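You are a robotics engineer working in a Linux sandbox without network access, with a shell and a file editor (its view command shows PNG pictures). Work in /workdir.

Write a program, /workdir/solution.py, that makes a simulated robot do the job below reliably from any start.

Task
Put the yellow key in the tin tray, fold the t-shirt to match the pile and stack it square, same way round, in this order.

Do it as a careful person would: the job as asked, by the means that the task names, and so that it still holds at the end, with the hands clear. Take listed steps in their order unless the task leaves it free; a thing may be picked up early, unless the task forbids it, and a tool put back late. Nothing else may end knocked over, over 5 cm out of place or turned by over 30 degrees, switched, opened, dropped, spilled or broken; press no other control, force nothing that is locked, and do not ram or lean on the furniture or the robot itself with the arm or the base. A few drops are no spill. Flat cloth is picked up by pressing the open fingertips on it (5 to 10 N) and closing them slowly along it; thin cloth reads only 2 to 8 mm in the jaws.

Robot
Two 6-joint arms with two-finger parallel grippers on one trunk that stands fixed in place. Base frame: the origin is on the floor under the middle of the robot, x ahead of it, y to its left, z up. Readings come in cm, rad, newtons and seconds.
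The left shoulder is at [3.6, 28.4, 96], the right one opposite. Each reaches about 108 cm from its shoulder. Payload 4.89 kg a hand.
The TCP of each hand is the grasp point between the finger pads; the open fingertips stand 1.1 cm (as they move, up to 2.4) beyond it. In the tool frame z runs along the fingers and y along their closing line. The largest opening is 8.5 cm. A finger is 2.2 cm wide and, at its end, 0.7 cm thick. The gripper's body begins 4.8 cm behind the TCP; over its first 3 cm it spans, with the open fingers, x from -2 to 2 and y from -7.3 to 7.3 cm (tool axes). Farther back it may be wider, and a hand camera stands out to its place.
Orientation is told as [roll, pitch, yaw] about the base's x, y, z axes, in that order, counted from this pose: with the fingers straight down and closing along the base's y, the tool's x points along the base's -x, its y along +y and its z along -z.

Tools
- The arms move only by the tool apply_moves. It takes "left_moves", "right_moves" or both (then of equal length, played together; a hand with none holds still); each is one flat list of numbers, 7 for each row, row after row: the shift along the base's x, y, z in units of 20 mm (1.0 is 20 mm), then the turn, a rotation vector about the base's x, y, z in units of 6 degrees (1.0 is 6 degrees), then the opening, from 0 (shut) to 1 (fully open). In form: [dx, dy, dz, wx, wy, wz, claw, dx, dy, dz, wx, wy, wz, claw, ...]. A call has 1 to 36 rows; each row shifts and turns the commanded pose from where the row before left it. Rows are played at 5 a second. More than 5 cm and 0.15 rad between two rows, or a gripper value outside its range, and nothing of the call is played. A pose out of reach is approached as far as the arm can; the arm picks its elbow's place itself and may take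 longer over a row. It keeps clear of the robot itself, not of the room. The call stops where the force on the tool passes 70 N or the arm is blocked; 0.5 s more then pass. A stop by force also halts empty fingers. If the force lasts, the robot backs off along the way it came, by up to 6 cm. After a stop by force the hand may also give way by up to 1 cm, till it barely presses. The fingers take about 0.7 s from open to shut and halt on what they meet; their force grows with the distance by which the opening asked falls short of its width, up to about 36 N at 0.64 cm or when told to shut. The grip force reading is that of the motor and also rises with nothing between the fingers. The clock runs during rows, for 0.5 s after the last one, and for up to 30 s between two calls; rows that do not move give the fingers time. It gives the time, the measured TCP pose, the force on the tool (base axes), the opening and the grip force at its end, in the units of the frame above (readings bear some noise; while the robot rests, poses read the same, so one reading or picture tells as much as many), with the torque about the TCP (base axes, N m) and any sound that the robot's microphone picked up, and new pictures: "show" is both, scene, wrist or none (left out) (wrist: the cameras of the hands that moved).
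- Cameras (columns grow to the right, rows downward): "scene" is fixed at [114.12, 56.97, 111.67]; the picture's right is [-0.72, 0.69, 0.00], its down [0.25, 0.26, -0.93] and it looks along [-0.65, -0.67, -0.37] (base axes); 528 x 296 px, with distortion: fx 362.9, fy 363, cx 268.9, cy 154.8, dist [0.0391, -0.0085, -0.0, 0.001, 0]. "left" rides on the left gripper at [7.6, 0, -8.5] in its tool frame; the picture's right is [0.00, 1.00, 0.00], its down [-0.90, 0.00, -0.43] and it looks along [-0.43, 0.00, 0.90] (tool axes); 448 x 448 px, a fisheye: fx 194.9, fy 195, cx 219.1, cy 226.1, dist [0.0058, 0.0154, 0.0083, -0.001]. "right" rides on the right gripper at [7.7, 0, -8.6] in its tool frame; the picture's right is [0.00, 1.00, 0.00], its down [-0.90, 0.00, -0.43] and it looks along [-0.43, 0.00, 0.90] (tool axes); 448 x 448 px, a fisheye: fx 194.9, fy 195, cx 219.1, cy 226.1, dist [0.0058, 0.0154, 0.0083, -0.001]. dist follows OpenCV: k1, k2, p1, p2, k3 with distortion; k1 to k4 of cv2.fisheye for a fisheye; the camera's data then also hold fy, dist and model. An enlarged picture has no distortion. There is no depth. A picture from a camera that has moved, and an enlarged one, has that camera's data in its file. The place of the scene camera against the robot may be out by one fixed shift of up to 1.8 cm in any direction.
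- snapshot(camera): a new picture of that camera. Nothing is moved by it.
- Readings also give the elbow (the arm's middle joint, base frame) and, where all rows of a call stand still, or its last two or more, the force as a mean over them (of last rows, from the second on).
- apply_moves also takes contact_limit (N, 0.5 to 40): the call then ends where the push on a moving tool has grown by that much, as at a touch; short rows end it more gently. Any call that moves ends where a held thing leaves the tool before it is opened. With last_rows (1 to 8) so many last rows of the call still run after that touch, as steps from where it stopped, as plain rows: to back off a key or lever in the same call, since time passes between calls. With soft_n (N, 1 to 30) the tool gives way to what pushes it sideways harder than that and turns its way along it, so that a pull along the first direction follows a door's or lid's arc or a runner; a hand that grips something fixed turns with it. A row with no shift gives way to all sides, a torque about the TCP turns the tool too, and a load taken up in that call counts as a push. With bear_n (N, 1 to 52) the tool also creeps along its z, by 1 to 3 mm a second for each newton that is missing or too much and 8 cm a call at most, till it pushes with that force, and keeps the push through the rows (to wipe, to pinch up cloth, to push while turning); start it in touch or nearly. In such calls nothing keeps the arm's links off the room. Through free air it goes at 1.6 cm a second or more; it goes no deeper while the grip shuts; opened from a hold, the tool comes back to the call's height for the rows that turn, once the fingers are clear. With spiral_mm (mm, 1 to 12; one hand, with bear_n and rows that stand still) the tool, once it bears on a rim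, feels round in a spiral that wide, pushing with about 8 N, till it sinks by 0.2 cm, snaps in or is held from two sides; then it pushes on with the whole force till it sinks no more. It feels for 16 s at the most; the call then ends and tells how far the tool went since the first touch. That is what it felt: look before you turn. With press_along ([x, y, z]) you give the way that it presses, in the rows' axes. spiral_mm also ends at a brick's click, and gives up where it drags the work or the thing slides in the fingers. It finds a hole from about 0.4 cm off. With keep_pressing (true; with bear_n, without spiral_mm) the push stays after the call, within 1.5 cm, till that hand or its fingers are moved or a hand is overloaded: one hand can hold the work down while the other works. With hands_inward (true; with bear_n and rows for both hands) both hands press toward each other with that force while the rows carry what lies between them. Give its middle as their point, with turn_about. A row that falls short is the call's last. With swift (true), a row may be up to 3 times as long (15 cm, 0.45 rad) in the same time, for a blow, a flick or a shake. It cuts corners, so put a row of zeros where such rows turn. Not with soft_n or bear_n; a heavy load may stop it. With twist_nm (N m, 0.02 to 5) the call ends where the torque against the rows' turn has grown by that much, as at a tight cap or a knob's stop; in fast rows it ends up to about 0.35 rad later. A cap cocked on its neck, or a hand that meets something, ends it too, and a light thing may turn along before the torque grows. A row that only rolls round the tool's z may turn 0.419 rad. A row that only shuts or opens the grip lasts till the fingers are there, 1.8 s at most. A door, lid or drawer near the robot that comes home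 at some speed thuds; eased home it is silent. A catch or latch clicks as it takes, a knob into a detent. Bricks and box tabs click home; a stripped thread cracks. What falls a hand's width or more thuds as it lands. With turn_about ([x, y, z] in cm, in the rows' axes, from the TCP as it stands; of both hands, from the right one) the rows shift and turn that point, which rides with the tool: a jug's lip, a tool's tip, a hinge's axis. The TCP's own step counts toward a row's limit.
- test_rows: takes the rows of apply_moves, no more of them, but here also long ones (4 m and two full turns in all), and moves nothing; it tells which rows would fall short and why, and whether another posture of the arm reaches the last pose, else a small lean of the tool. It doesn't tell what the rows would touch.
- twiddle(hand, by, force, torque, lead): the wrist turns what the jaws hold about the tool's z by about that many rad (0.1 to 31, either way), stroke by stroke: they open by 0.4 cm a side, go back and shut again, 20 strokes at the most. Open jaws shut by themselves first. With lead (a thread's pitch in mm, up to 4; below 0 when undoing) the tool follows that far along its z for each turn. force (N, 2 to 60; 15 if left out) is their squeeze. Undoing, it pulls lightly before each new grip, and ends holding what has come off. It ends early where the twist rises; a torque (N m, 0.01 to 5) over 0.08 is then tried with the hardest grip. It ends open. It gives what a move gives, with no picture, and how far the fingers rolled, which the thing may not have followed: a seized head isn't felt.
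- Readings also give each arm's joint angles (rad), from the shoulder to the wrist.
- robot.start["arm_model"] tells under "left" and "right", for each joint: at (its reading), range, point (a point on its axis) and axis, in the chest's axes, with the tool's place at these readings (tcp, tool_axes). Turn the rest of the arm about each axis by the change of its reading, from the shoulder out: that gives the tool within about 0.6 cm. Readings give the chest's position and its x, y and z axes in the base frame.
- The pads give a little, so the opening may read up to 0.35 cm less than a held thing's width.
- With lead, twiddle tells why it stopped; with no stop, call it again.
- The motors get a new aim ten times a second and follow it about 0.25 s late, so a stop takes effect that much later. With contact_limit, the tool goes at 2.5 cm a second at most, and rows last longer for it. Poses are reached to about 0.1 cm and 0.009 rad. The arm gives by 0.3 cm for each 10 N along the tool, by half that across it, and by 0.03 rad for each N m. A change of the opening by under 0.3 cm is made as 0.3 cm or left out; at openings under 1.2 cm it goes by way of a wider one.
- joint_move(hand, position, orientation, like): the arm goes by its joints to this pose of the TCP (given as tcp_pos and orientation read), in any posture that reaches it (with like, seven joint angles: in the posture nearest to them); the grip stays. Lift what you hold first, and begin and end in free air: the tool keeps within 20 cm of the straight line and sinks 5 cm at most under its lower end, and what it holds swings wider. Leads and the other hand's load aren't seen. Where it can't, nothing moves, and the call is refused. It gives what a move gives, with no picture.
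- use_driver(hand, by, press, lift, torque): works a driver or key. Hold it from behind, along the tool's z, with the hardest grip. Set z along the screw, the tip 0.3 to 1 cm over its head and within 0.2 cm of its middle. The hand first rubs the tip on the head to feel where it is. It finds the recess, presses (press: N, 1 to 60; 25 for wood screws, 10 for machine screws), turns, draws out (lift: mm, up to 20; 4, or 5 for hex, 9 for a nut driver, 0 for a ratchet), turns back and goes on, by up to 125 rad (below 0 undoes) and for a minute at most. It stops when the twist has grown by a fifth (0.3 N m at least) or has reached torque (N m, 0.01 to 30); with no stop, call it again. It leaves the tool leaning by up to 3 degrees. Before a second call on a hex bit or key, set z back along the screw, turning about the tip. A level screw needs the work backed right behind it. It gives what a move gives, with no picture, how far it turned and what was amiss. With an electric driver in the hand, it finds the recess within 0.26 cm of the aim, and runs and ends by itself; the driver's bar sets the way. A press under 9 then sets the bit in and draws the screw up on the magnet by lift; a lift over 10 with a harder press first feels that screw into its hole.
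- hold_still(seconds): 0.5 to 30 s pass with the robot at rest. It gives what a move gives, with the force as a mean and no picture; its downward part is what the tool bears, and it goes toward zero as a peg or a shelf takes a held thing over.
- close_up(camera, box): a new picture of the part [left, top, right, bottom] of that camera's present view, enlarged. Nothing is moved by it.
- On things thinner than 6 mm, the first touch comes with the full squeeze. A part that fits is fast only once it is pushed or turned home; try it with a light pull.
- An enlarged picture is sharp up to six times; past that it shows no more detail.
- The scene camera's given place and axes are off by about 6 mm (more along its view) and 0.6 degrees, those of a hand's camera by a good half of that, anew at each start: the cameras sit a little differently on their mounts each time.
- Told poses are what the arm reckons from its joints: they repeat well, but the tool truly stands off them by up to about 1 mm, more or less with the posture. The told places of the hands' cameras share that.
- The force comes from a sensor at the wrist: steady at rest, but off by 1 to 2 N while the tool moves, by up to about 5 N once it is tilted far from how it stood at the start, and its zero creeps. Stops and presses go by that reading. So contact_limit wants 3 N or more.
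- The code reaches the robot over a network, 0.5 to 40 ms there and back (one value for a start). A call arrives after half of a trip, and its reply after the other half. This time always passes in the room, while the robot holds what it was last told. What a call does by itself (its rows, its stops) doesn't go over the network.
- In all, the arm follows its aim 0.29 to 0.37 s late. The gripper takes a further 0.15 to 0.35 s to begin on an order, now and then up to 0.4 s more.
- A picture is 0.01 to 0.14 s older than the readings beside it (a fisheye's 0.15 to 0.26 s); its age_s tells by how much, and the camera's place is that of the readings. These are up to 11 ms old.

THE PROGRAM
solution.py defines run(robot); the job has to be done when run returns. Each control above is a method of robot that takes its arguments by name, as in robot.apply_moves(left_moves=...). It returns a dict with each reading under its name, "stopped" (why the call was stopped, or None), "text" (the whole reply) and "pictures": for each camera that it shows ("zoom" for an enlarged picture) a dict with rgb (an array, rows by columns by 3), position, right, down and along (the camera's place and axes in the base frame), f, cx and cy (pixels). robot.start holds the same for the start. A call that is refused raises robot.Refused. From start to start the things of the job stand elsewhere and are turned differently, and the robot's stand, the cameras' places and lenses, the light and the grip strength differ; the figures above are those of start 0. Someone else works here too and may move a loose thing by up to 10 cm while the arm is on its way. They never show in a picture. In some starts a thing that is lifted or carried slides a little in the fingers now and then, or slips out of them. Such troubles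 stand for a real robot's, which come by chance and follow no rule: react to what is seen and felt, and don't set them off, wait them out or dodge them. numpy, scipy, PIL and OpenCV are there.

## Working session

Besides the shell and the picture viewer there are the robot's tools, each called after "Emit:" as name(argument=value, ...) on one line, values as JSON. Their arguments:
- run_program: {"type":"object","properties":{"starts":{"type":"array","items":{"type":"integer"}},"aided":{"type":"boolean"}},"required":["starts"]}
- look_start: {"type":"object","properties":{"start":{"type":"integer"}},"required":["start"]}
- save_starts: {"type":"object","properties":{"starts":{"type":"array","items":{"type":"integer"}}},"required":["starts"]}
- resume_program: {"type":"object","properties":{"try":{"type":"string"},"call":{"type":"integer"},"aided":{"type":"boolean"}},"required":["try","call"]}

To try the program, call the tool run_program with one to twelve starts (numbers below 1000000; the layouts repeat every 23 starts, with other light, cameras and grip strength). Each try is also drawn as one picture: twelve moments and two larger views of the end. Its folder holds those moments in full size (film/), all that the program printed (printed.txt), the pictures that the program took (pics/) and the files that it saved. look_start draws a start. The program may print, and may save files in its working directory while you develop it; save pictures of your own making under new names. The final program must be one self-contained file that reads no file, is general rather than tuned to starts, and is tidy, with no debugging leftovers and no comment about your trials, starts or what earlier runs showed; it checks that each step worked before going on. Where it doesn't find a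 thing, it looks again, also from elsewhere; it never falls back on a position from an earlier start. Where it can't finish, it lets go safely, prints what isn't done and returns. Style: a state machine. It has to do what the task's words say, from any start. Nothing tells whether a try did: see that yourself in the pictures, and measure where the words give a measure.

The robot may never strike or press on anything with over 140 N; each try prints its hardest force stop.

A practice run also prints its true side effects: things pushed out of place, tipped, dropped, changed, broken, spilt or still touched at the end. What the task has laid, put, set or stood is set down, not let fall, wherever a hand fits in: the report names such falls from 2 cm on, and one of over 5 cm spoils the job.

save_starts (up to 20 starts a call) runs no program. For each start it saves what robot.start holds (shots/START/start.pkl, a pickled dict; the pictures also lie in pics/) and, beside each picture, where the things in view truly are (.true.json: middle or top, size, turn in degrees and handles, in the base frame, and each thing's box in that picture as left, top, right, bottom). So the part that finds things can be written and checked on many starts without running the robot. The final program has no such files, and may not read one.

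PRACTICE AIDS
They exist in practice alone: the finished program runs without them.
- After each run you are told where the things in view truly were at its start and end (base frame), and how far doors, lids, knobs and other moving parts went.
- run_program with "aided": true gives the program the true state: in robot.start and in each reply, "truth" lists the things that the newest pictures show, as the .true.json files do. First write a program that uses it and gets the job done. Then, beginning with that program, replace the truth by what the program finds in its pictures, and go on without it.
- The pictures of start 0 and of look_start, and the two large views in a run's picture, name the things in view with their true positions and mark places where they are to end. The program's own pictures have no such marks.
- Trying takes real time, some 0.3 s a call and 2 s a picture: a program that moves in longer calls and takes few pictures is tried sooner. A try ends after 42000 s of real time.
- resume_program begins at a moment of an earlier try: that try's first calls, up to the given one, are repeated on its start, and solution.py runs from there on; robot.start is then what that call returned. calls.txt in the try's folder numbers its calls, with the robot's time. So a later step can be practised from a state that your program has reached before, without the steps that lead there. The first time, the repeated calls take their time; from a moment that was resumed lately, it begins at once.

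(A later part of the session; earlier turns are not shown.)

View /workdir/view/scene0.png

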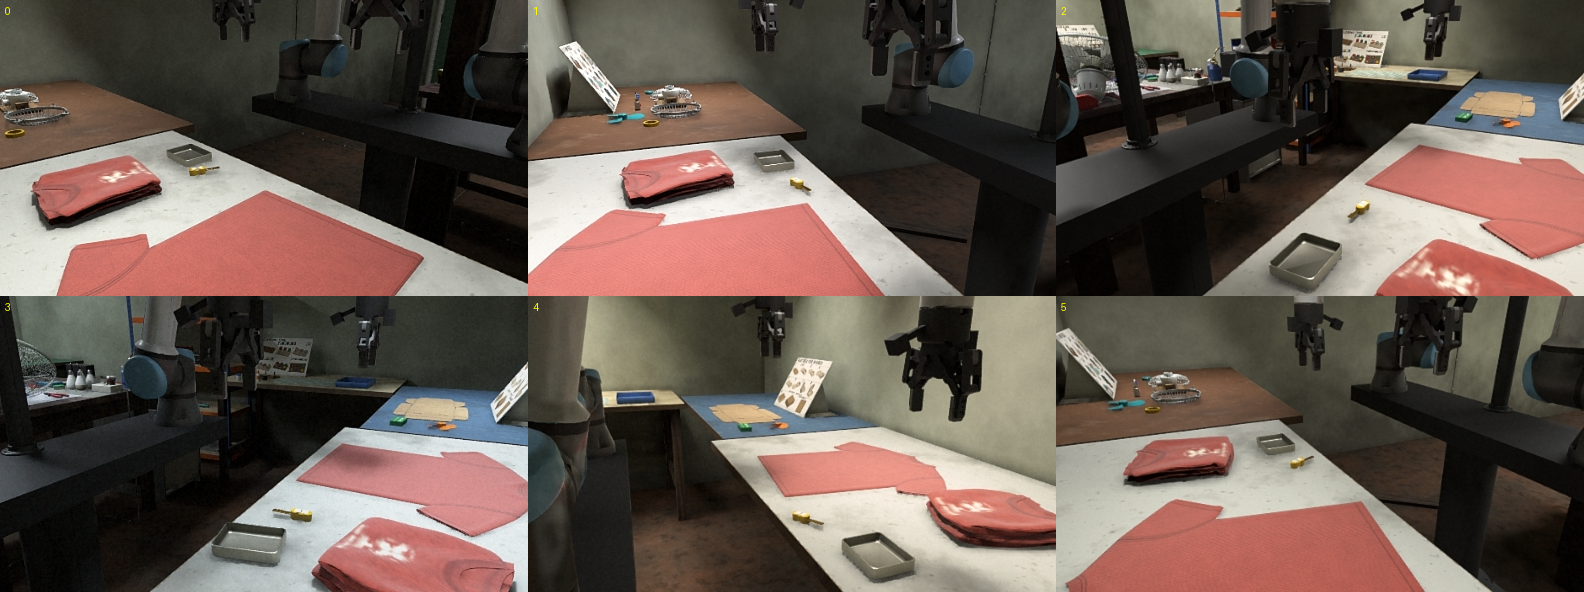

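View /workdir/view/scene1.png

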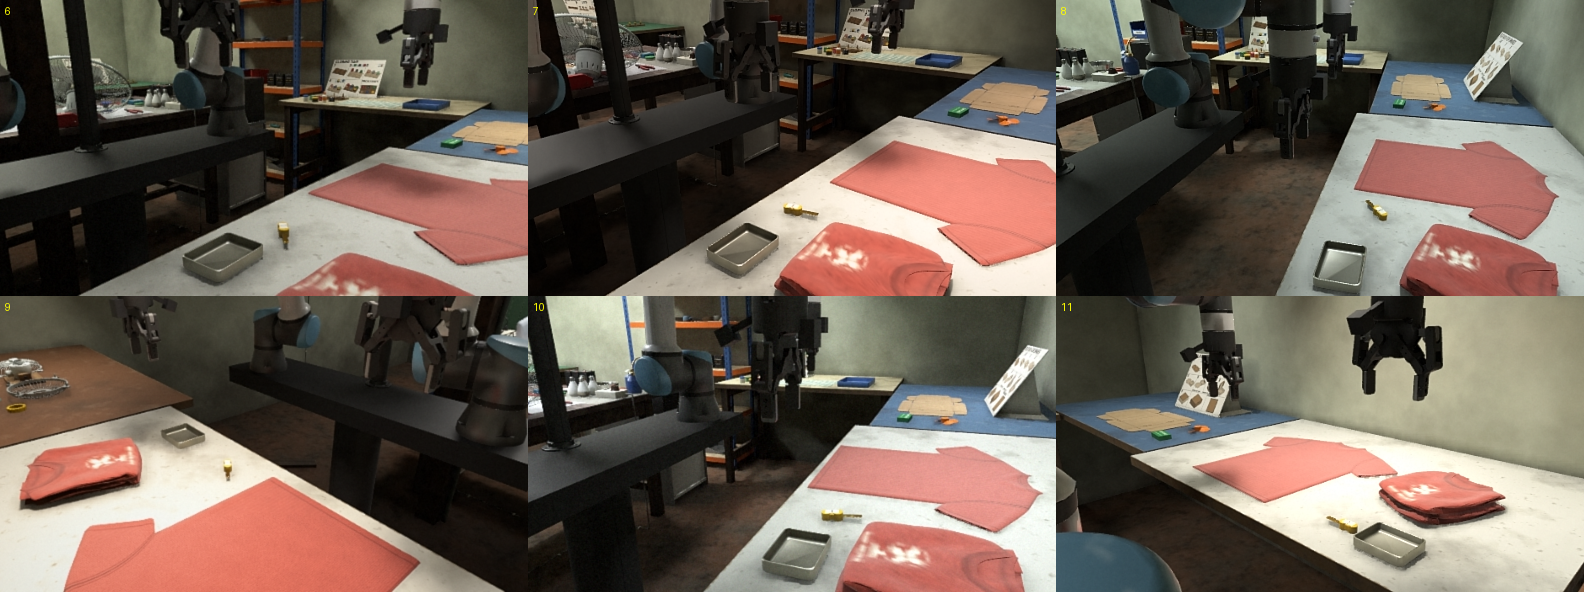

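```bash
cd /workdir; cat > geo.py <<'E'
import numpy as np, cv2
def project(pic, P):
    P=np.asarray(P,float); d=P-np.asarray(pic['position'])
    x=d@np.asarray(pic['right']); y=d@np.asarray(pic['down']); z=d@np.asarray(pic['along'])
    m=pic.get('model'); k=pic.get('dist'); fy=pic.get('fy',pic['f'])
    if m=='fisheye':
        r=np.hypot(x,y)+1e-9; th=np.arctan2(r,z); t2=th*th
        td=th*(1+t2*(k[0]+t2*(k[1]+t2*(k[2]+t2*k[3]))))
        u=x/r*td; v=y/r*td
    else:
        z=np.where(z>1e-3,z,1e-3)
        u=x/z; v=y/z
        if k is not None and m=='radial':
            r2=np.minimum(u*u+v*v,3); g=1+r2*(k[0]+r2*(k[1]+r2*k[4]))
            u,v=u*g+2*k[2]*u*v+k[3]*(r2+2*u*u), v*g+k[2]*(r2+2*v*v)+2*k[3]*u*v
    return np.stack([pic['f']*u+pic['cx'], fy*v+pic['cy']],-1)
def ortho(pic,z,x0=35,x1=130,y0=-60,y1=80,res=0.2):
    xs=np.arange(x1,x0,-res); ys=np.arange(y1,y0,-res)
    X,Y=np.meshgrid(xs,ys,indexing='ij')
    uv=project(pic,np.stack([X,Y,np.full_like(X,z)],-1)).astype(np.float32)
    return cv2.remap(pic['rgb'],uv[...,0],uv[...,1],cv2.INTER_CUBIC)
E
python3 -c "
import pickle, numpy as np
from geo import *
from PIL import Image, ImageDraw
rows=[]
for s in [1,13]:
    d=pickle.load(open(f'shots/{s}/start.pkl','rb'))
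    rows.append(np.hstack([ortho(d['pictures'][c],74.2,res=0.27) for c in ['left','right','scene']]))
Image.fromarray(np.vstack(rows)).save('view/o.png')
"
```

```text
(no output)
```

View /workdir/view/o.png

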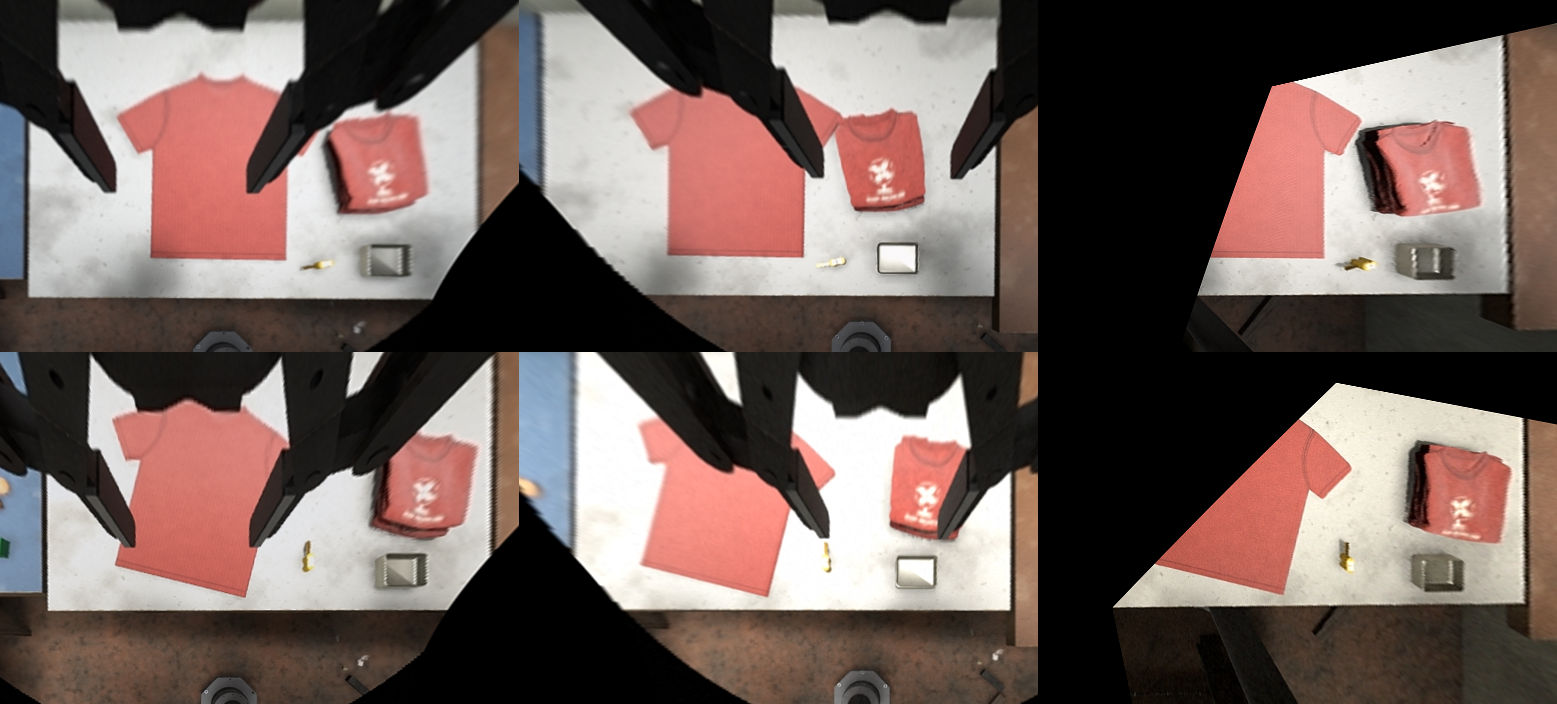

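```bash
cd /workdir; mkdir -p dev; cat > dev/lib.py <<'E'
import time
import numpy as np
import cv2
from scipy.spatial.transform import Rotation as Rot

def rot(yaw=0.0, pitch=0.0, roll=0.0):
    return Rot.from_euler('xyz', [roll, pitch, yaw], degrees=True)

class Bot:
    def __init__(self, robot):
        self.r = robot
        self.last = robot.start
        self.claw = {h: min(1.0, max(0.0, robot.start[h + '_finger_gap'] / 8.5)) for h in ('left', 'right')}
        for h in self.claw:
            if robot.start[h + '_finger_gap'] < 1.2: self.claw[h] = 0.0
        self.state = dict(robot.start)
    def take(self, rep):
        self.last = rep
        self.state.update(rep)
        return rep
    def pos(self, h): return np.array(self.state[h + '_tcp_pos'], float)
    def ori(self, h): return Rot.from_euler('xyz', self.state[h + '_orientation'])
    def gap(self, h): return self.state[h + '_finger_gap']
    def force(self, h): return np.array(self.state[h + '_wrist_force'], float)
    def rows(self, paths, step=4.0, turn=0.13):
        """paths: hand -> list of (pos, rot, claw); all of equal length"""
        cur = {h: (self.pos(h), self.ori(h), self.claw[h]) for h in paths}
        out = {h: [] for h in paths}
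        for i in range(len(next(iter(paths.values())))):
            tg = {}
            n = 1
            for h in paths:
                p, R, c = paths[h][i]
                p = cur[h][0] if p is None else np.array(p, float)
                R = cur[h][1] if R is None else R
                c = cur[h][2] if c is None else c
                w = (R * cur[h][1].inv()).as_rotvec()
                tg[h] = (p, R, c, w)
                n = max(n, int(np.ceil(np.linalg.norm(p - cur[h][0]) / step)), int(np.ceil(np.linalg.norm(w) / turn)))
            for h in paths:
                p, R, c, w = tg[h]
                for k in range(n):
                    cc = cur[h][2] + (c - cur[h][2]) * (k + 1) / n
                    out[h].append([*((p - cur[h][0]) / n / 2.0), *(np.degrees(w) / n / 6.0), float(np.clip(cc, 0, 1))])
                cur[h] = (p, R, c)
        return out
    def play(self, rows, show='none', **kw):
        n = len(next(iter(rows.values())))
        for a in range(0, n, 36):
            args = {h + '_moves': [float(v) for r in rows[h][a:a + 36] for v in r] for h in rows}
            t = time.time()
            rep = self.take(self.r.apply_moves(**args, show=show if a + 36 >= n else 'none', **kw))
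            for h in rows: self.claw[h] = rows[h][min(n, a + 36) - 1][6]
            self.log(rows, time.time() - t)
            if rep['stopped']: break
        return rep
    def log(self, hands, dt=0):
        s = self.state
        print(f"t={s['time']:.1f} real={dt:.1f} " + ' | '.join(f"{h[0]} p={s[h+'_tcp_pos']} o={np.round(np.degrees(s[h+'_orientation']),1).tolist()} f={s[h+'_wrist_force']} gap={s[h+'_finger_gap']} gf={s[h+'_finger_force']}" for h in hands), 'STOP ' + str(self.last['stopped']) if self.last.get('stopped') else '')
    def move(self, step=4.0, turn=0.13, left=None, right=None, **kw):
        paths = {h: p for h, p in (('left', left), ('right', right)) if p is not None}
        return self.play(self.rows(paths, step, turn), **kw)
    def grip(self, hands, to, n=6, **kw):
        rows = {h: [[0, 0, 0, 0, 0, 0, self.claw[h] + (to - self.claw[h]) * (k + 1) / n] for k in range(n)] + [[0, 0, 0, 0, 0, 0, to]] * 2 for h in hands}
        return self.play(rows, **kw)
    def truth(self, name):
        for t in self.state.get('truth', []):
            if t['name'] == name: return t
E
cat > dev/e1.py <<'E'
def run(robot):
    b = Bot(robot)
    print(robot.start.get('truth'))
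    sh = b.truth('red t-shirt')
    c = np.array(sh['own_corners'])
    ax = (c[2] + c[3] - c[0] - c[1])[:2]; ax /= np.linalg.norm(ax)
    yaw = np.degrees(np.arctan2(ax[1], ax[0]))
    ly = np.array([-ax[1], ax[0]])
    hem = (c[0] + c[1])[:2] / 2
    def P(u, v, z): return np.array([*(hem + u * ax + v * ly), z])
    b.move(right=[([80, -20, 100], rot(0), 1)], left=[(P(20, 0, 110), rot(0), 1)], show='both')
    robot.close_up(camera='right', box=[130, 150, 330, 350])
    robot.close_up(camera='scene', box=[100, 100, 400, 290])
    b.move(left=[(P(4, 15, 79), rot(yaw), 0.5)])
    print(b.move(left=[(P(4, 15, 73), None, None)], step=0.5, contact_limit=4, show='both')['text'])
    print(b.grip(['left'], 0.5, n=2, bear_n=7)['text'])
    print(b.grip(['left'], 0.0, n=10, bear_n=7, show='both')['text'])
    p = b.pos('left')
    b.move(left=[(p + [0, -1, 5], None, None)], step=1, show='both')
    robot.close_up(camera='scene', box=[100, 50, 400, 250])
    b.move(left=[(p + [10, -5, 20], None, None)], step=2, show='both')
    b.move(left=[(p + [15, -15, 40], None, None)], step=2, show='both')
    print(b.last['text'], b.last.get('truth'))
E
cat dev/lib.py dev/e1.py > solution.py
```

```text
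(no output)
```

Emit:
run_program(starts=[4], aided=true)

```text
start 4: the program ran to its end; ended at 25 s after 11 calls; force stops 0; side effects: shop tee is still touched; picture: runs/003_start4/film.png
truly, at the start (base frame, cm): yellow key middle [49.8, -9.5, 74.9], turned -152.0 degrees; key tray top [55.0, -27.0, 74.4], turned -90.0 degrees; red t-shirt middle [78.4, 20.3, 74.2], its own corners (two of the hem, then the upper outer ends) [[50.5, 5.2, 74.2], [54.7, 41.4, 74.2], [94.2, 46.1, 74.3], [87.8, -8.5, 74.3]], the middle of its top edge [100.6, 17.7, 74.2], 100% lying open; tin tray middle [55.0, -27.0, 75.1], turned -90.0 degrees; folded red t-shirt middle [86.2, -23.1, 77.1], turned -107.0 degrees; folded red t-shirt middle [85.8, -23.9, 75.0], turned -110.0 degrees
truly, at the end (base frame, cm): yellow key middle [49.8, -9.5, 74.9], turned -152.0 degrees; key tray top [55.0, -27.0, 74.4], turned -90.0 degrees; red t-shirt middle [77.2, 19.6, 87.8], its own corners (two of the hem, then the upper outer ends) [[65.5, 22.1, 84.0], [70.9, 25.3, 113.7], [71.8, 26.6, 79.4], [81.9, -1.8, 74.2]], the middle of its top edge [90.3, 25.9, 74.2], 30% lying open; folded red t-shirt middle [86.2, -23.1, 77.1], turned -107.0 degrees; folded red t-shirt middle [85.8, -23.9, 75.0], turned -110.0 degrees; tin tray middle [55.0, -27.0, 75.1], turned -90.0 degrees
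ntation: [0.0, -0.002, 0.0]
right_wrist_force: [-0.3, -0.3, 0.5]
right_mean force: [-0.39, -0.38, 0.73]
right_ft_torque: [0.01, -0.05, -0.02]
right_finger_gap: 8.52
right_finger_force: 0.0
right_joint angles: [0.115, 0.689, 0.0, 1.0, 1.691, 1.571, 0.115]
right_elbow: [32.79, -38.22, 128.8]
left joints allow a turn about the tool's z of: [2.618, -3.316]
chest position: [-0.02, -0.03, 96.0]
chest axes: [[1.0, 0.0, 0.0001], [0.0, 1.0, 0.0001], [-0.0001, -0.0001, 1.0]]
t=18.8 real=51.2 l p=[58.27, 36.72, 81.2] o=[-0.2, -0.1, -6.8] f=[-0.6, -0.6, -0.8] gap=0.36 gf=11.4 
t=21.5 real=67.4 l p=[68.27, 32.68, 96.61] o=[-0.2, 0.0, -6.8] f=[-1.1, -0.1, -0.3] gap=0.36 gf=11.7 
t=24.6 real=70.9 l p=[73.34, 22.79, 116.63] o=[-0.2, 0.0, -6.8] f=[-0.5, -0.6, -1.1] gap=0.36 gf=10.8 
time: 24.6
left_tcp_pos: [73.34, 22.79, 116.63]
left_orientation: [-0.003, 0.0, -0.119]
left_wrist_force: [-0.5, -0.6, -1.1]
left_ft_torque: [0.08, -0.07, 0.0]
left_finger_gap: 0.36
left_finger_force: 10.8
left_joint angles: [0.084, 0.496, 0.0, 0.885, 1.381, 1.567, -0.035]
left_elbow: [26.1, 39.6, 133.39]
right_tcp_pos: [79.97, -20.01, 99.94]
right_orientation: [0.0, -0.002, 0.0]
right_wrist_force: [-0.5, -0.3, 0.6]
right_ft_torque: [0.01, -0.08, -0.02]
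right_finger_gap: 8.52
right_finger_force: 0.1
right_joint angles: [0.115, 0.689, 0.0, 1.0, 1.691, 1.571, 0.115]
right_elbow: [32.79, -38.22, 128.8]
left joints allow a turn about the tool's z of: [2.967, -2.967]
chest position: [0.0, -0.02, 96.0]
chest axes: [[1.0, 0.0, -0.0001], [0.0, 1.0, 0.0], [0.0001, 0.0, 1.0]] [{'name': 'yellow key', 'centre': [49.8, -9.5, 74.9], 'size': [2.0, 7.8, 1.7], 'yaw': -152.0, 'tilt': 3, 'foot_top_z': [73.9, 75.9]}, {'name': 'key tray', 'top': [55.0, -27.0, 74.4], 'size': [10.4, 7.9], 'yaw': -90.0}, {'name': 'red t-shirt', 'centre': [77.2, 19.6, 87.8], 'corners': [[87.5, 8.0, 74.1], [86.9, 30.9, 74.2], [65.0, 22.7, 84.8], [80.8, -2.5, 74.3]], 'top_z': 115.8, 'own_corners': [[65.5, 22.1, 84.0], [70.9, 25.3, 113.7], [71.8, 26.6, 79.4], [81.9, -1.8, 74.2]], 'lies_open': 0.3, 'neck': [90.3, 25.9, 74.2]}, {'name': 'folded red t-shirt', 'centre': [86.2, -23.1, 77.1], 'size': [21.5, 24.4, 2.1], 'yaw': -107.0, 'tilt': 0, 'foot_top_z': [76.1, 78.1]}, {'name': 'folded red t-shirt', 'centre': [85.8, -23.9, 75.0], 'size': [21.5, 24.4, 2.1], 'yaw': -110.0, 'tilt': 0, 'foot_top_z': [73.8, 76.2]}, {'name': 'tin tray', 'centre': [55.0, -27.0, 75.1], 'size': [11.0, 8.5, 2.2], 'yaw': -90.0, 'tilt': 0, 'foot_top_z': [74.0, 76.2]}]
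```

```bash
cd /workdir; ls -R runs/003_start4 | head -60; grep -E '^t=' runs/003_start4/printed.txt; cat runs/003_start4/calls.txt | cut -c1-200; sed -n 5,30p runs/003_start4/printed.txt | cut -c1-300
```

```text
runs/003_start4:
calls.txt
film
film.png
pics
printed.txt
solution.py

runs/003_start4/film:
00_0s.png
01_2s.png
02_2s.png
03_7s.png
04_17s.png
05_17s.png
06_19s.png
07_19s.png
08_22s.png
09_25s.png
10_25s.png
11_25s.png

runs/003_start4/pics:
000_left.json
000_left.png
000_right.json
000_right.png
000_scene.json
000_scene.png
001_left.json
001_left.png
001_right.json
001_right.png
001_scene.json
001_scene.png
002_zoom.json
002_zoom.png
003_zoom.json
003_zoom.png
005_left.json
005_left.png
005_scene.json
005_scene.png
007_left.json
007_left.png
007_scene.json
007_scene.png
008_left.json
008_left.png
008_scene.json
008_scene.png
009_zoom.json
009_zoom.png
010_left.json
010_left.png
010_scene.json
010_scene.png
011_left.json
011_left.png
011_scene.json
t=1.9 real=6.0 l p=[72.49, 21.01, 110.01] o=[0.0, 0.1, 0.0] f=[-0.8, -0.9, 0.0] gap=8.52 gf=0.1 | r p=[79.98, -19.99, 99.93] o=[-0.1, 0.1, 0.0] f=[0.1, 0.0, 0.9] gap=8.52 gf=0.0 
t=4.6 real=7.0 l p=[58.29, 37.65, 79.04] o=[-0.2, -0.1, -6.8] f=[-0.6, -0.6, 0.0] gap=4.27 gf=0.0 
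t=6.8 real=28.8 l p=[58.31, 37.74, 76.41] o=[-0.2, -0.1, -6.8] f=[0.4, -0.2, 2.3] gap=4.27 gf=0.0 STOP stopped in row 8 (left hand): the force on the tool changed by as much as was asked; the commanded pose now lies on the row's line, as far along as the tool got
t=8.2 real=32.2 l p=[58.32, 37.74, 76.38] o=[-0.2, -0.1, -6.8] f=[-0.5, 0.1, 5.4] gap=4.27 gf=0.5 
t=16.9 real=245.2 l p=[58.32, 37.71, 76.61] o=[-0.2, -0.1, -6.8] f=[1.5, -1.0, 6.8] gap=0.41 gf=11.7 
t=18.8 real=51.2 l p=[58.27, 36.72, 81.2] o=[-0.2, -0.1, -6.8] f=[-0.6, -0.6, -0.8] gap=0.36 gf=11.4 
t=21.5 real=67.4 l p=[68.27, 32.68, 96.61] o=[-0.2, 0.0, -6.8] f=[-1.1, -0.1, -0.3] gap=0.36 gf=11.7 
t=24.6 real=70.9 l p=[73.34, 22.79, 116.63] o=[-0.2, 0.0, -6.8] f=[-0.5, -0.6, -1.1] gap=0.36 gf=10.8 
1 1.9 s apply_moves
2 1.9 s close_up
3 1.9 s close_up
4 4.6 s apply_moves
5 6.8 s apply_moves
6 8.2 s apply_moves
7 16.9 s apply_moves
8 18.8 s apply_moves
9 18.8 s close_up
10 21.5 s apply_moves
11 24.6 s apply_moves
time: 6.8
left_tcp_pos: [58.31, 37.74, 76.41]
left_orientation: [-0.003, -0.002, -0.119]
left_wrist_force: [0.4, -0.2, 2.3]
left_ft_torque: [-0.01, 0.0, 0.03]
left_finger_gap: 4.27
left_finger_force: 0.0
left_joint angles: [-0.178, 0.482, 0.0, 2.093, 2.574, 1.567, -0.297]
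left_elbow: [25.49, 44.79, 133.71]
right_tcp_pos: [79.96, -20.01, 99.94]
right_orientation: [0.0, -0.002, 0.0]
right_wrist_force: [-0.4, -0.5, 0.7]
right_ft_torque: [0.03, -0.05, -0.02]
right_finger_gap: 8.52
right_finger_force: 0.1
right_joint angles: [0.115, 0.689, 0.0, 1.0, 1.691, 1.571, 0.115]
right_elbow: [32.79, -38.22, 128.8]
left joints allow a turn about the tool's z of: [2.618, -3.316]
chest position: [-0.01, -0.02, 96.0]
chest axes: [[1.0, 0.0, 0.0], [0.0, 1.0, 0.0], [0.0, 0.0, 1.0]]
stopped in row 8 (left hand): the force on the tool changed by as much as was asked; the commanded pose now lies on the row's line, as far along as the tool got
t=8.2 real=32.2 l p=[58.32, 37.74, 76.38] o=[-0.2, -0.1, -6.8] f=[-0.5, 0.1, 5.4] gap=4.27 gf=0.5 
time: 8.2
left_tcp_pos: [58.32, 37.74, 76.38]
left_orientation: [-0.003, -0.002, -0.119]
left_wrist_force: [-0.5, 0.1, 5.4]
```

View /workdir/runs/003_start4/film.png

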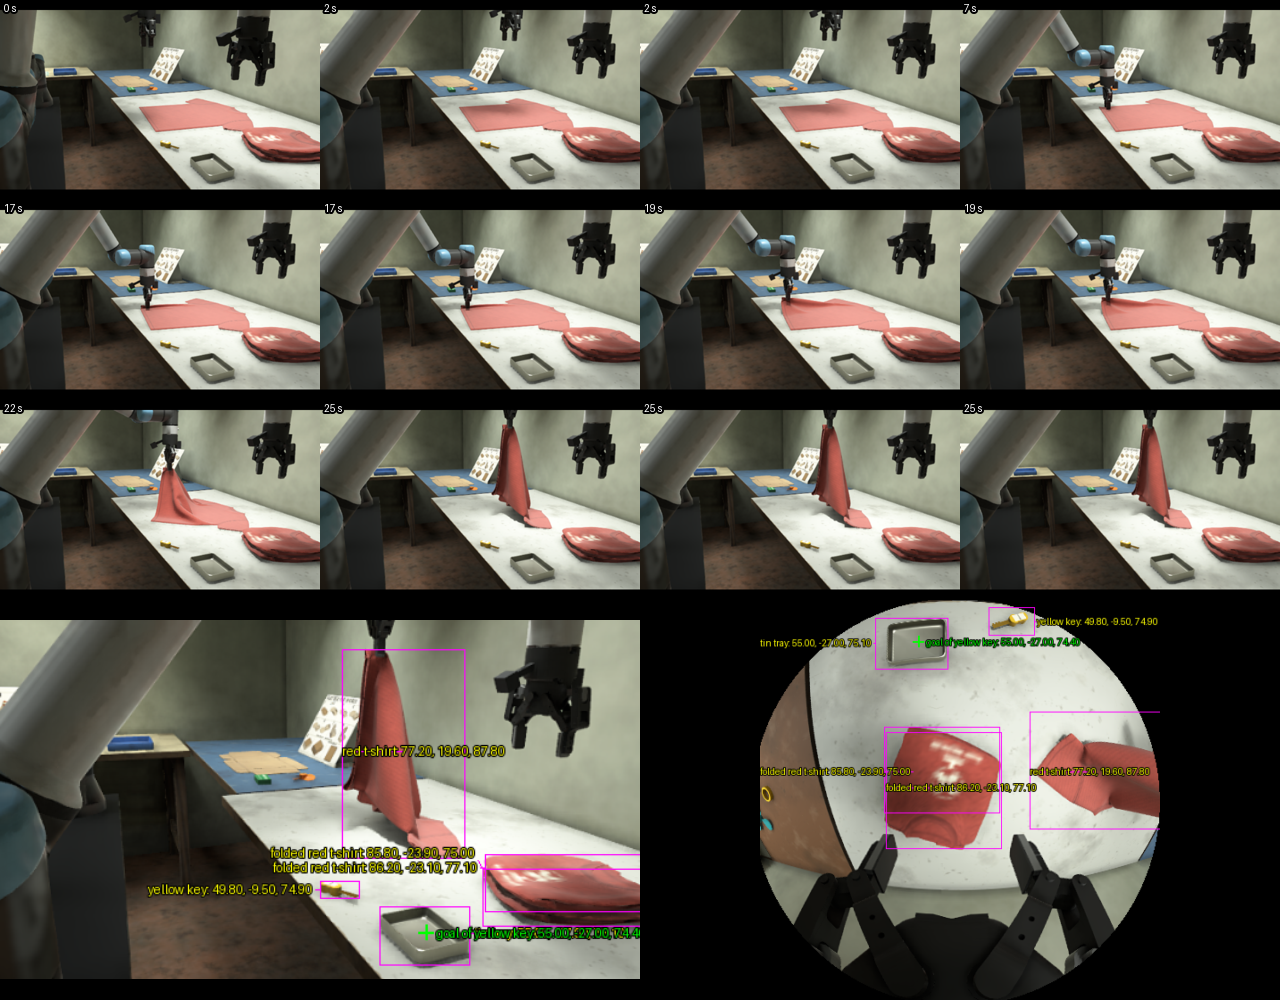

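```bash
cd /workdir; cat > mont.py <<'E'
import sys
from PIL import Image, ImageDraw
def mont(files,out,cols=3,h=448):
    ims=[Image.open(f).convert('RGB') for f in files]
    ims=[i.resize((int(i.width*h/i.height),h),Image.LANCZOS) for i in ims]
    rows=[list(zip(ims,files))[a:a+cols] for a in range(0,len(ims),cols)]
    W=max(sum(i.width for i,_ in r) for r in rows)
    o=Image.new('RGB',(W,h*len(rows)))
    for k,r in enumerate(rows):
        x=0
        for i,f in r:
            o.paste(i,(x,k*h)); ImageDraw.Draw(o).text((x+3,k*h+3),f.split('/')[-1],fill=(255,255,0)); x+=i.width
    o.save(out)
if __name__=='__main__':
    mont(sys.argv[4:],sys.argv[1],int(sys.argv[2]),int(sys.argv[3]))
E
cd runs/003_start4/pics; cat 002_zoom.json; python3 -c "
from PIL import Image
print(Image.open('002_zoom.png').size,Image.open('003_zoom.png').size, Image.open('../film/00_0s.png').size)"; python3 ../../../mont.py /workdir/view/m.png 3 448 002_zoom.png 009_zoom.png 001_left.png 005_left.png 007_left.png 008_left.png
```

```text
{"position": [72.31, -19.98, 108.63], "right": [0.0009, 1.0, -0.0007], "down": [0.9027, -0.0005, 0.4301], "along": [0.4301, -0.0011, -0.9027], "f": 340.3, "cx": 194.2, "cy": 160.8, "age_s": 0.22}(448, 448) (528, 296) (640, 400)
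```

View /workdir/view/m.png

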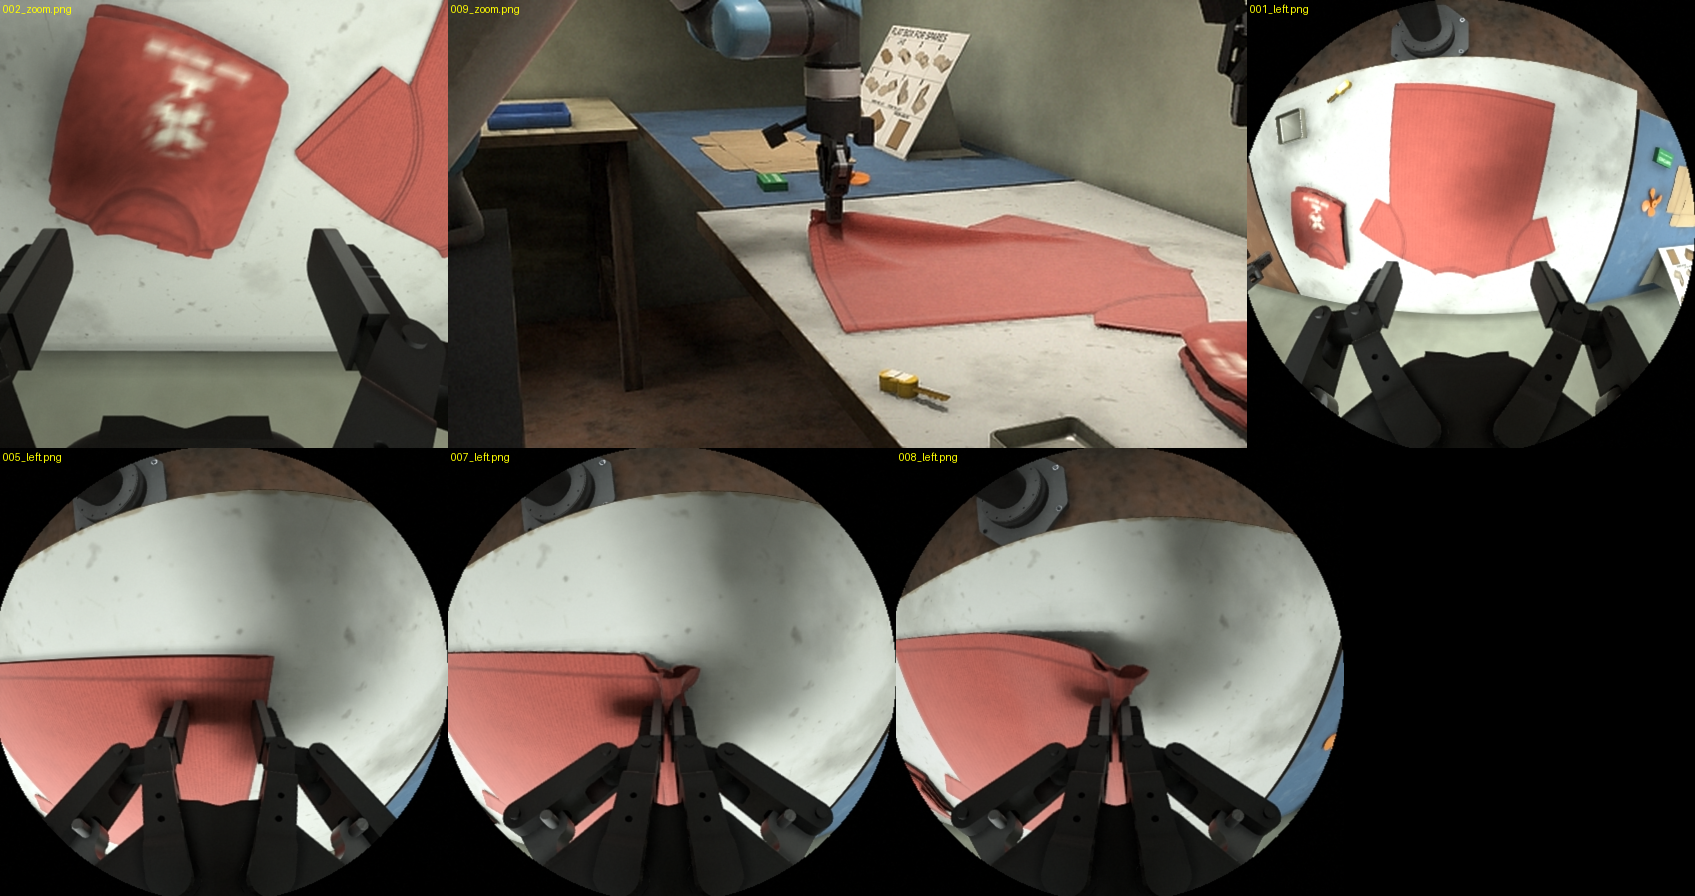

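```bash
cd /workdir; which gcc g++ cc clang; cat >> geo.py <<'E'
import json
from PIL import Image
def load(path):
    d=json.load(open(path.replace('.png','.json'))); d['rgb']=np.array(Image.open(path).convert('RGB')); return d
def ortho_frame(pic,z,org,yaw,u0,u1,v0,v1,res=0.1,grid=5):
    us=np.arange(u1,u0,-res); vs=np.arange(v1,v0,-res)
    U,V=np.meshgrid(us,vs,indexing='ij'); c,s=np.cos(np.radians(yaw)),np.sin(np.radians(yaw))
    uv=project(pic,np.stack([org[0]+U*c-V*s,org[1]+U*s+V*c,np.full_like(U,z)],-1)).astype(np.float32)
    im=cv2.remap(pic['rgb'],uv[...,0],uv[...,1],cv2.INTER_CUBIC)
    if grid:
        for u in np.arange(np.ceil(u0/grid)*grid,u1,grid):
            for v in np.arange(np.ceil(v0/grid)*grid,v1,grid):
                cv2.circle(im,(int(round((v1-v)/res)),int(round((u1-u)/res))),1 if (u or v) else 3,(0,0,255),-1)
            cv2.putText(im,str(int(u)),(0,int((u1-u)/res)+4),0,0.35,(0,120,0),1)
        for v in np.arange(np.ceil(v0/grid)*grid,v1,grid):
            cv2.putText(im,str(int(v)),(int((v1-v)/res)-8,10),0,0.35,(0,120,0),1)
    return im
E
python3 -c "
from geo import *
p=load('runs/003_start4/pics/001_left.png')
a=ortho_frame(p,74.4,(52.6,23.3),-6.65,-5,55,-32,32)
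p=load('runs/003_start4/pics/002_zoom.png')
b=ortho_frame(p,78,(86.2,-23.1),-17,-15,15,-16,16,res=0.05)
Image.fromarray(np.hstack([a,b[:600]])).save('view/o.png')
import pickle
for s in range(23):
    d=pickle.load(open(f'shots/{s}/start.pkl','rb'))
    o=ortho(d['pictures']['left'],74,x0=20,x1=80,y0=-80,y1=110,res=0.25).astype(float).min(2)
    col=o[:,int((110-d['left_tcp_pos'][1])/0.25)]
    i=np.where(col>110)[0].max(); e=80-i*0.25
    row=o[i-16]; j=np.where(row>130)[0]
    o2=ortho(d['pictures']['right'],74,x0=20,x1=80,y0=-80,y1=110,res=0.25).astype(float).min(2)
    j2=np.where(o2[i-16]>130)[0]
    print(s,e,110-j.min()*0.25,110-j2.max()*0.25)
"
```

```text
0 55.25 65.5 -54.0
1 49.75 72.5 -48.0
2 44.75 77.5 -43.0
3 50.25 82.5 -39.0
4 45.25 67.5 -53.75
5 55.25 81.75 -38.0
6 50.5 76.75 -43.75
7 50.0 72.5 -48.25
8 55.0 110.0 -37.75
9 50.0 78.0 -42.75which: no gcc in (/usr/local/sbin:/usr/local/bin:/usr/sbin:/usr/bin:/sbin:/bin)
which: no g++ in (/usr/local/sbin:/usr/local/bin:/usr/sbin:/usr/bin:/sbin:/bin)
which: no cc in (/usr/local/sbin:/usr/local/bin:/usr/sbin:/usr/bin:/sbin:/bin)
which: no clang in (/usr/local/sbin:/usr/local/bin:/usr/sbin:/usr/bin:/sbin:/bin)
Traceback (most recent call last):
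  File "<string>", line 17, in <module>
    print(s,e,110-j.min()*0.25,110-j2.max()*0.25)
                  ~~~~~^^
ValueError: zero-size array to reduction operation minimum which has no identity
```

View /workdir/view/o.png

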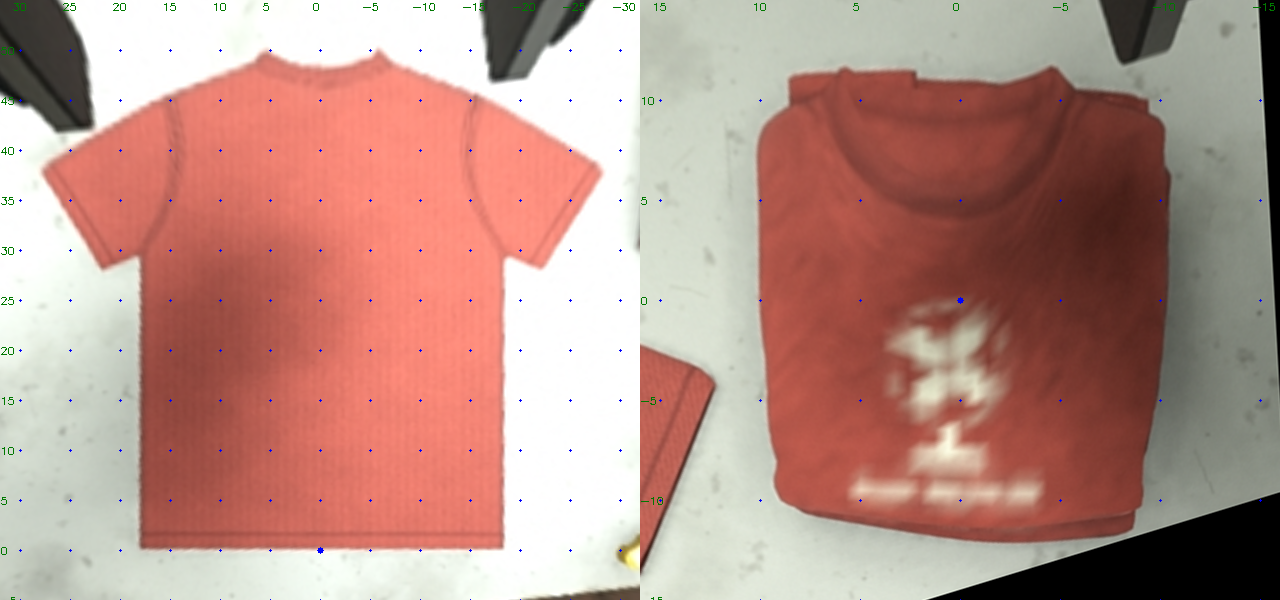

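```bash
cd /workdir; cat >> dev/lib.py <<'E'

BASE = {'left': np.array([6., 42.]), 'right': np.array([6., -42.])}
TABLE = 74.0
def tilt_for(h, xy):
    d = np.linalg.norm(np.array(xy[:2]) - BASE[h])
    return float(np.interp(d, [88, 96.5, 101.5, 105], [0, 15, 30, 45]))
def lean(h, xy, yaw, tilt=None, roll=0):
    if tilt is None: tilt = tilt_for(h, xy)
    return rot(yaw) * rot(0, -tilt) * rot(0, 0, roll)
class Frame:
    def __init__(s, org, yaw):
        s.org = np.array(org[:2], float); s.yaw = yaw
        s.ax = np.array([np.cos(np.radians(yaw)), np.sin(np.radians(yaw))]); s.ly = np.array([-s.ax[1], s.ax[0]])
    def P(s, u, v, z=0): return np.array([*(s.org + u * s.ax + v * s.ly), TABLE + z])
    def uv(s, p): d = np.array(p[:2]) - s.org; return np.array([d @ s.ax, d @ s.ly])
def true_frame(b):
    c = np.array(b.truth('red t-shirt')['own_corners'])
    ax = (c[2] + c[3] - c[0] - c[1])[:2]
    return Frame((c[0] + c[1])[:2] / 2, np.degrees(np.arctan2(ax[1], ax[0])))
def report(b, F, tag):
    t = b.truth('red t-shirt')
    if t: print(tag, 'corners', [np.round([*F.uv(p), p[2] - TABLE], 1).tolist() for p in t['own_corners'] + [t['neck']]], 'top', t['top_z'], 'open', t['lies_open'])
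def pinch(b, hands, force=7, n=3, show='none', depth=3):
    for h in hands:
        p = b.pos(h)
        b.move(**{h: [(p - [0, 0, depth], None, None)]}, step=0.5, contact_limit=3.5)
    c = b.claw[hands[0]]
    rows = {h: [[0, 0, 0, 0, 0, 0, c]] * 2 + [[0, 0, 0, 0, 0, 0, c * (1 - (k + 1) / n)] for k in range(n)] for h in hands}
    b.play(rows, bear_n=force, press_along=[0, 0, -1], show=show)
def arc(p0, p1, height, n=8):
    out = []
    for k in range(1, n + 1):
        a = np.pi * k / n
        s = (1 - np.cos(a)) / 2
        out.append((p0 + (p1 - p0) * s + [0, 0, height * np.sin(a)], s))
    return out
E
cat > dev/e2.py <<'E'
def fold(b, F, jobs, show_mid=True):
    # jobs: hand -> (u0, v0, u1, v1, roll)
    pre = {}
    for h, (u0, v0, u1, v1, roll) in jobs.items():
        p = F.P(u0, v0, 3.8); R = lean(h, p, F.yaw)
        pre[h] = [(p + [0, 0, 5], R, 0.42), (p, R, 0.42)]
    b.move(**pre, step=4.8, turn=0.145)
    pinch(b, list(jobs), show='both')
    paths = {}
    for h, (u0, v0, u1, v1, roll) in jobs.items():
        p0 = b.pos(h); p1 = F.P(u1, v1, 3.6)
        paths[h] = [(p, lean(h, p, F.yaw, roll=roll * s), 0) for p, s in arc(p0, p1, 0.33 * abs(v1 - v0))]
    b.move(**paths, step=3, show='both')
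    report(b, F, 'held')
    b.play({h: [[0, 0, 0, 0, 0, 0, 0.35]] for h in jobs})
    b.move(**{h: [(b.pos(h) + [0, -np.sign(jobs[h][1]) * 1.0, 3], None, None), (b.pos(h) + [-4, 0, 12], None, None)] for h in jobs}, step=3)
def look(b, F, tag, right=False):
    p = F.P(20, 0, 34); p[0] = min(p[0], 84)
    kw = dict(left=[(p, rot(F.yaw), 1)])
    if right: kw['right'] = [([55, -25, 100], rot(0), 1)]
    b.move(**kw, step=4.8, turn=0.145, show='both')
    report(b, F, tag)
def run(robot):
    b = Bot(robot)
    F = true_frame(b)
    x = robot.start['left_tcp_pos'][0]
    print('frame', F.org, F.yaw, time.time())
    if abs(x - 57.36) < 0.1:
        fold(b, F, {'left': (37, -23.5, 37, 2, 30), 'right': (3, -15.8, 3, -5.7, 30)})
        look(b, F, 'after R', True)
    elif abs(x - 70.47) < 0.1:
        fold(b, F, {'left': (37, -23.5, 37, 2, 0)})
        look(b, F, 'after sleeve R')
    else:
        fold(b, F, {'left': (36, 23, 36, -1.5, -30)})
        look(b, F, 'after sleeve L')
    print('end', time.time())
E
sed -i 's/^        out = {h: \[\] for h in paths}/        out = {h: [] for h in paths}/' dev/lib.py
cat dev/lib.py dev/e2.py > solution.py; python3 -c "import solution"
```

```text
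(no output)
```

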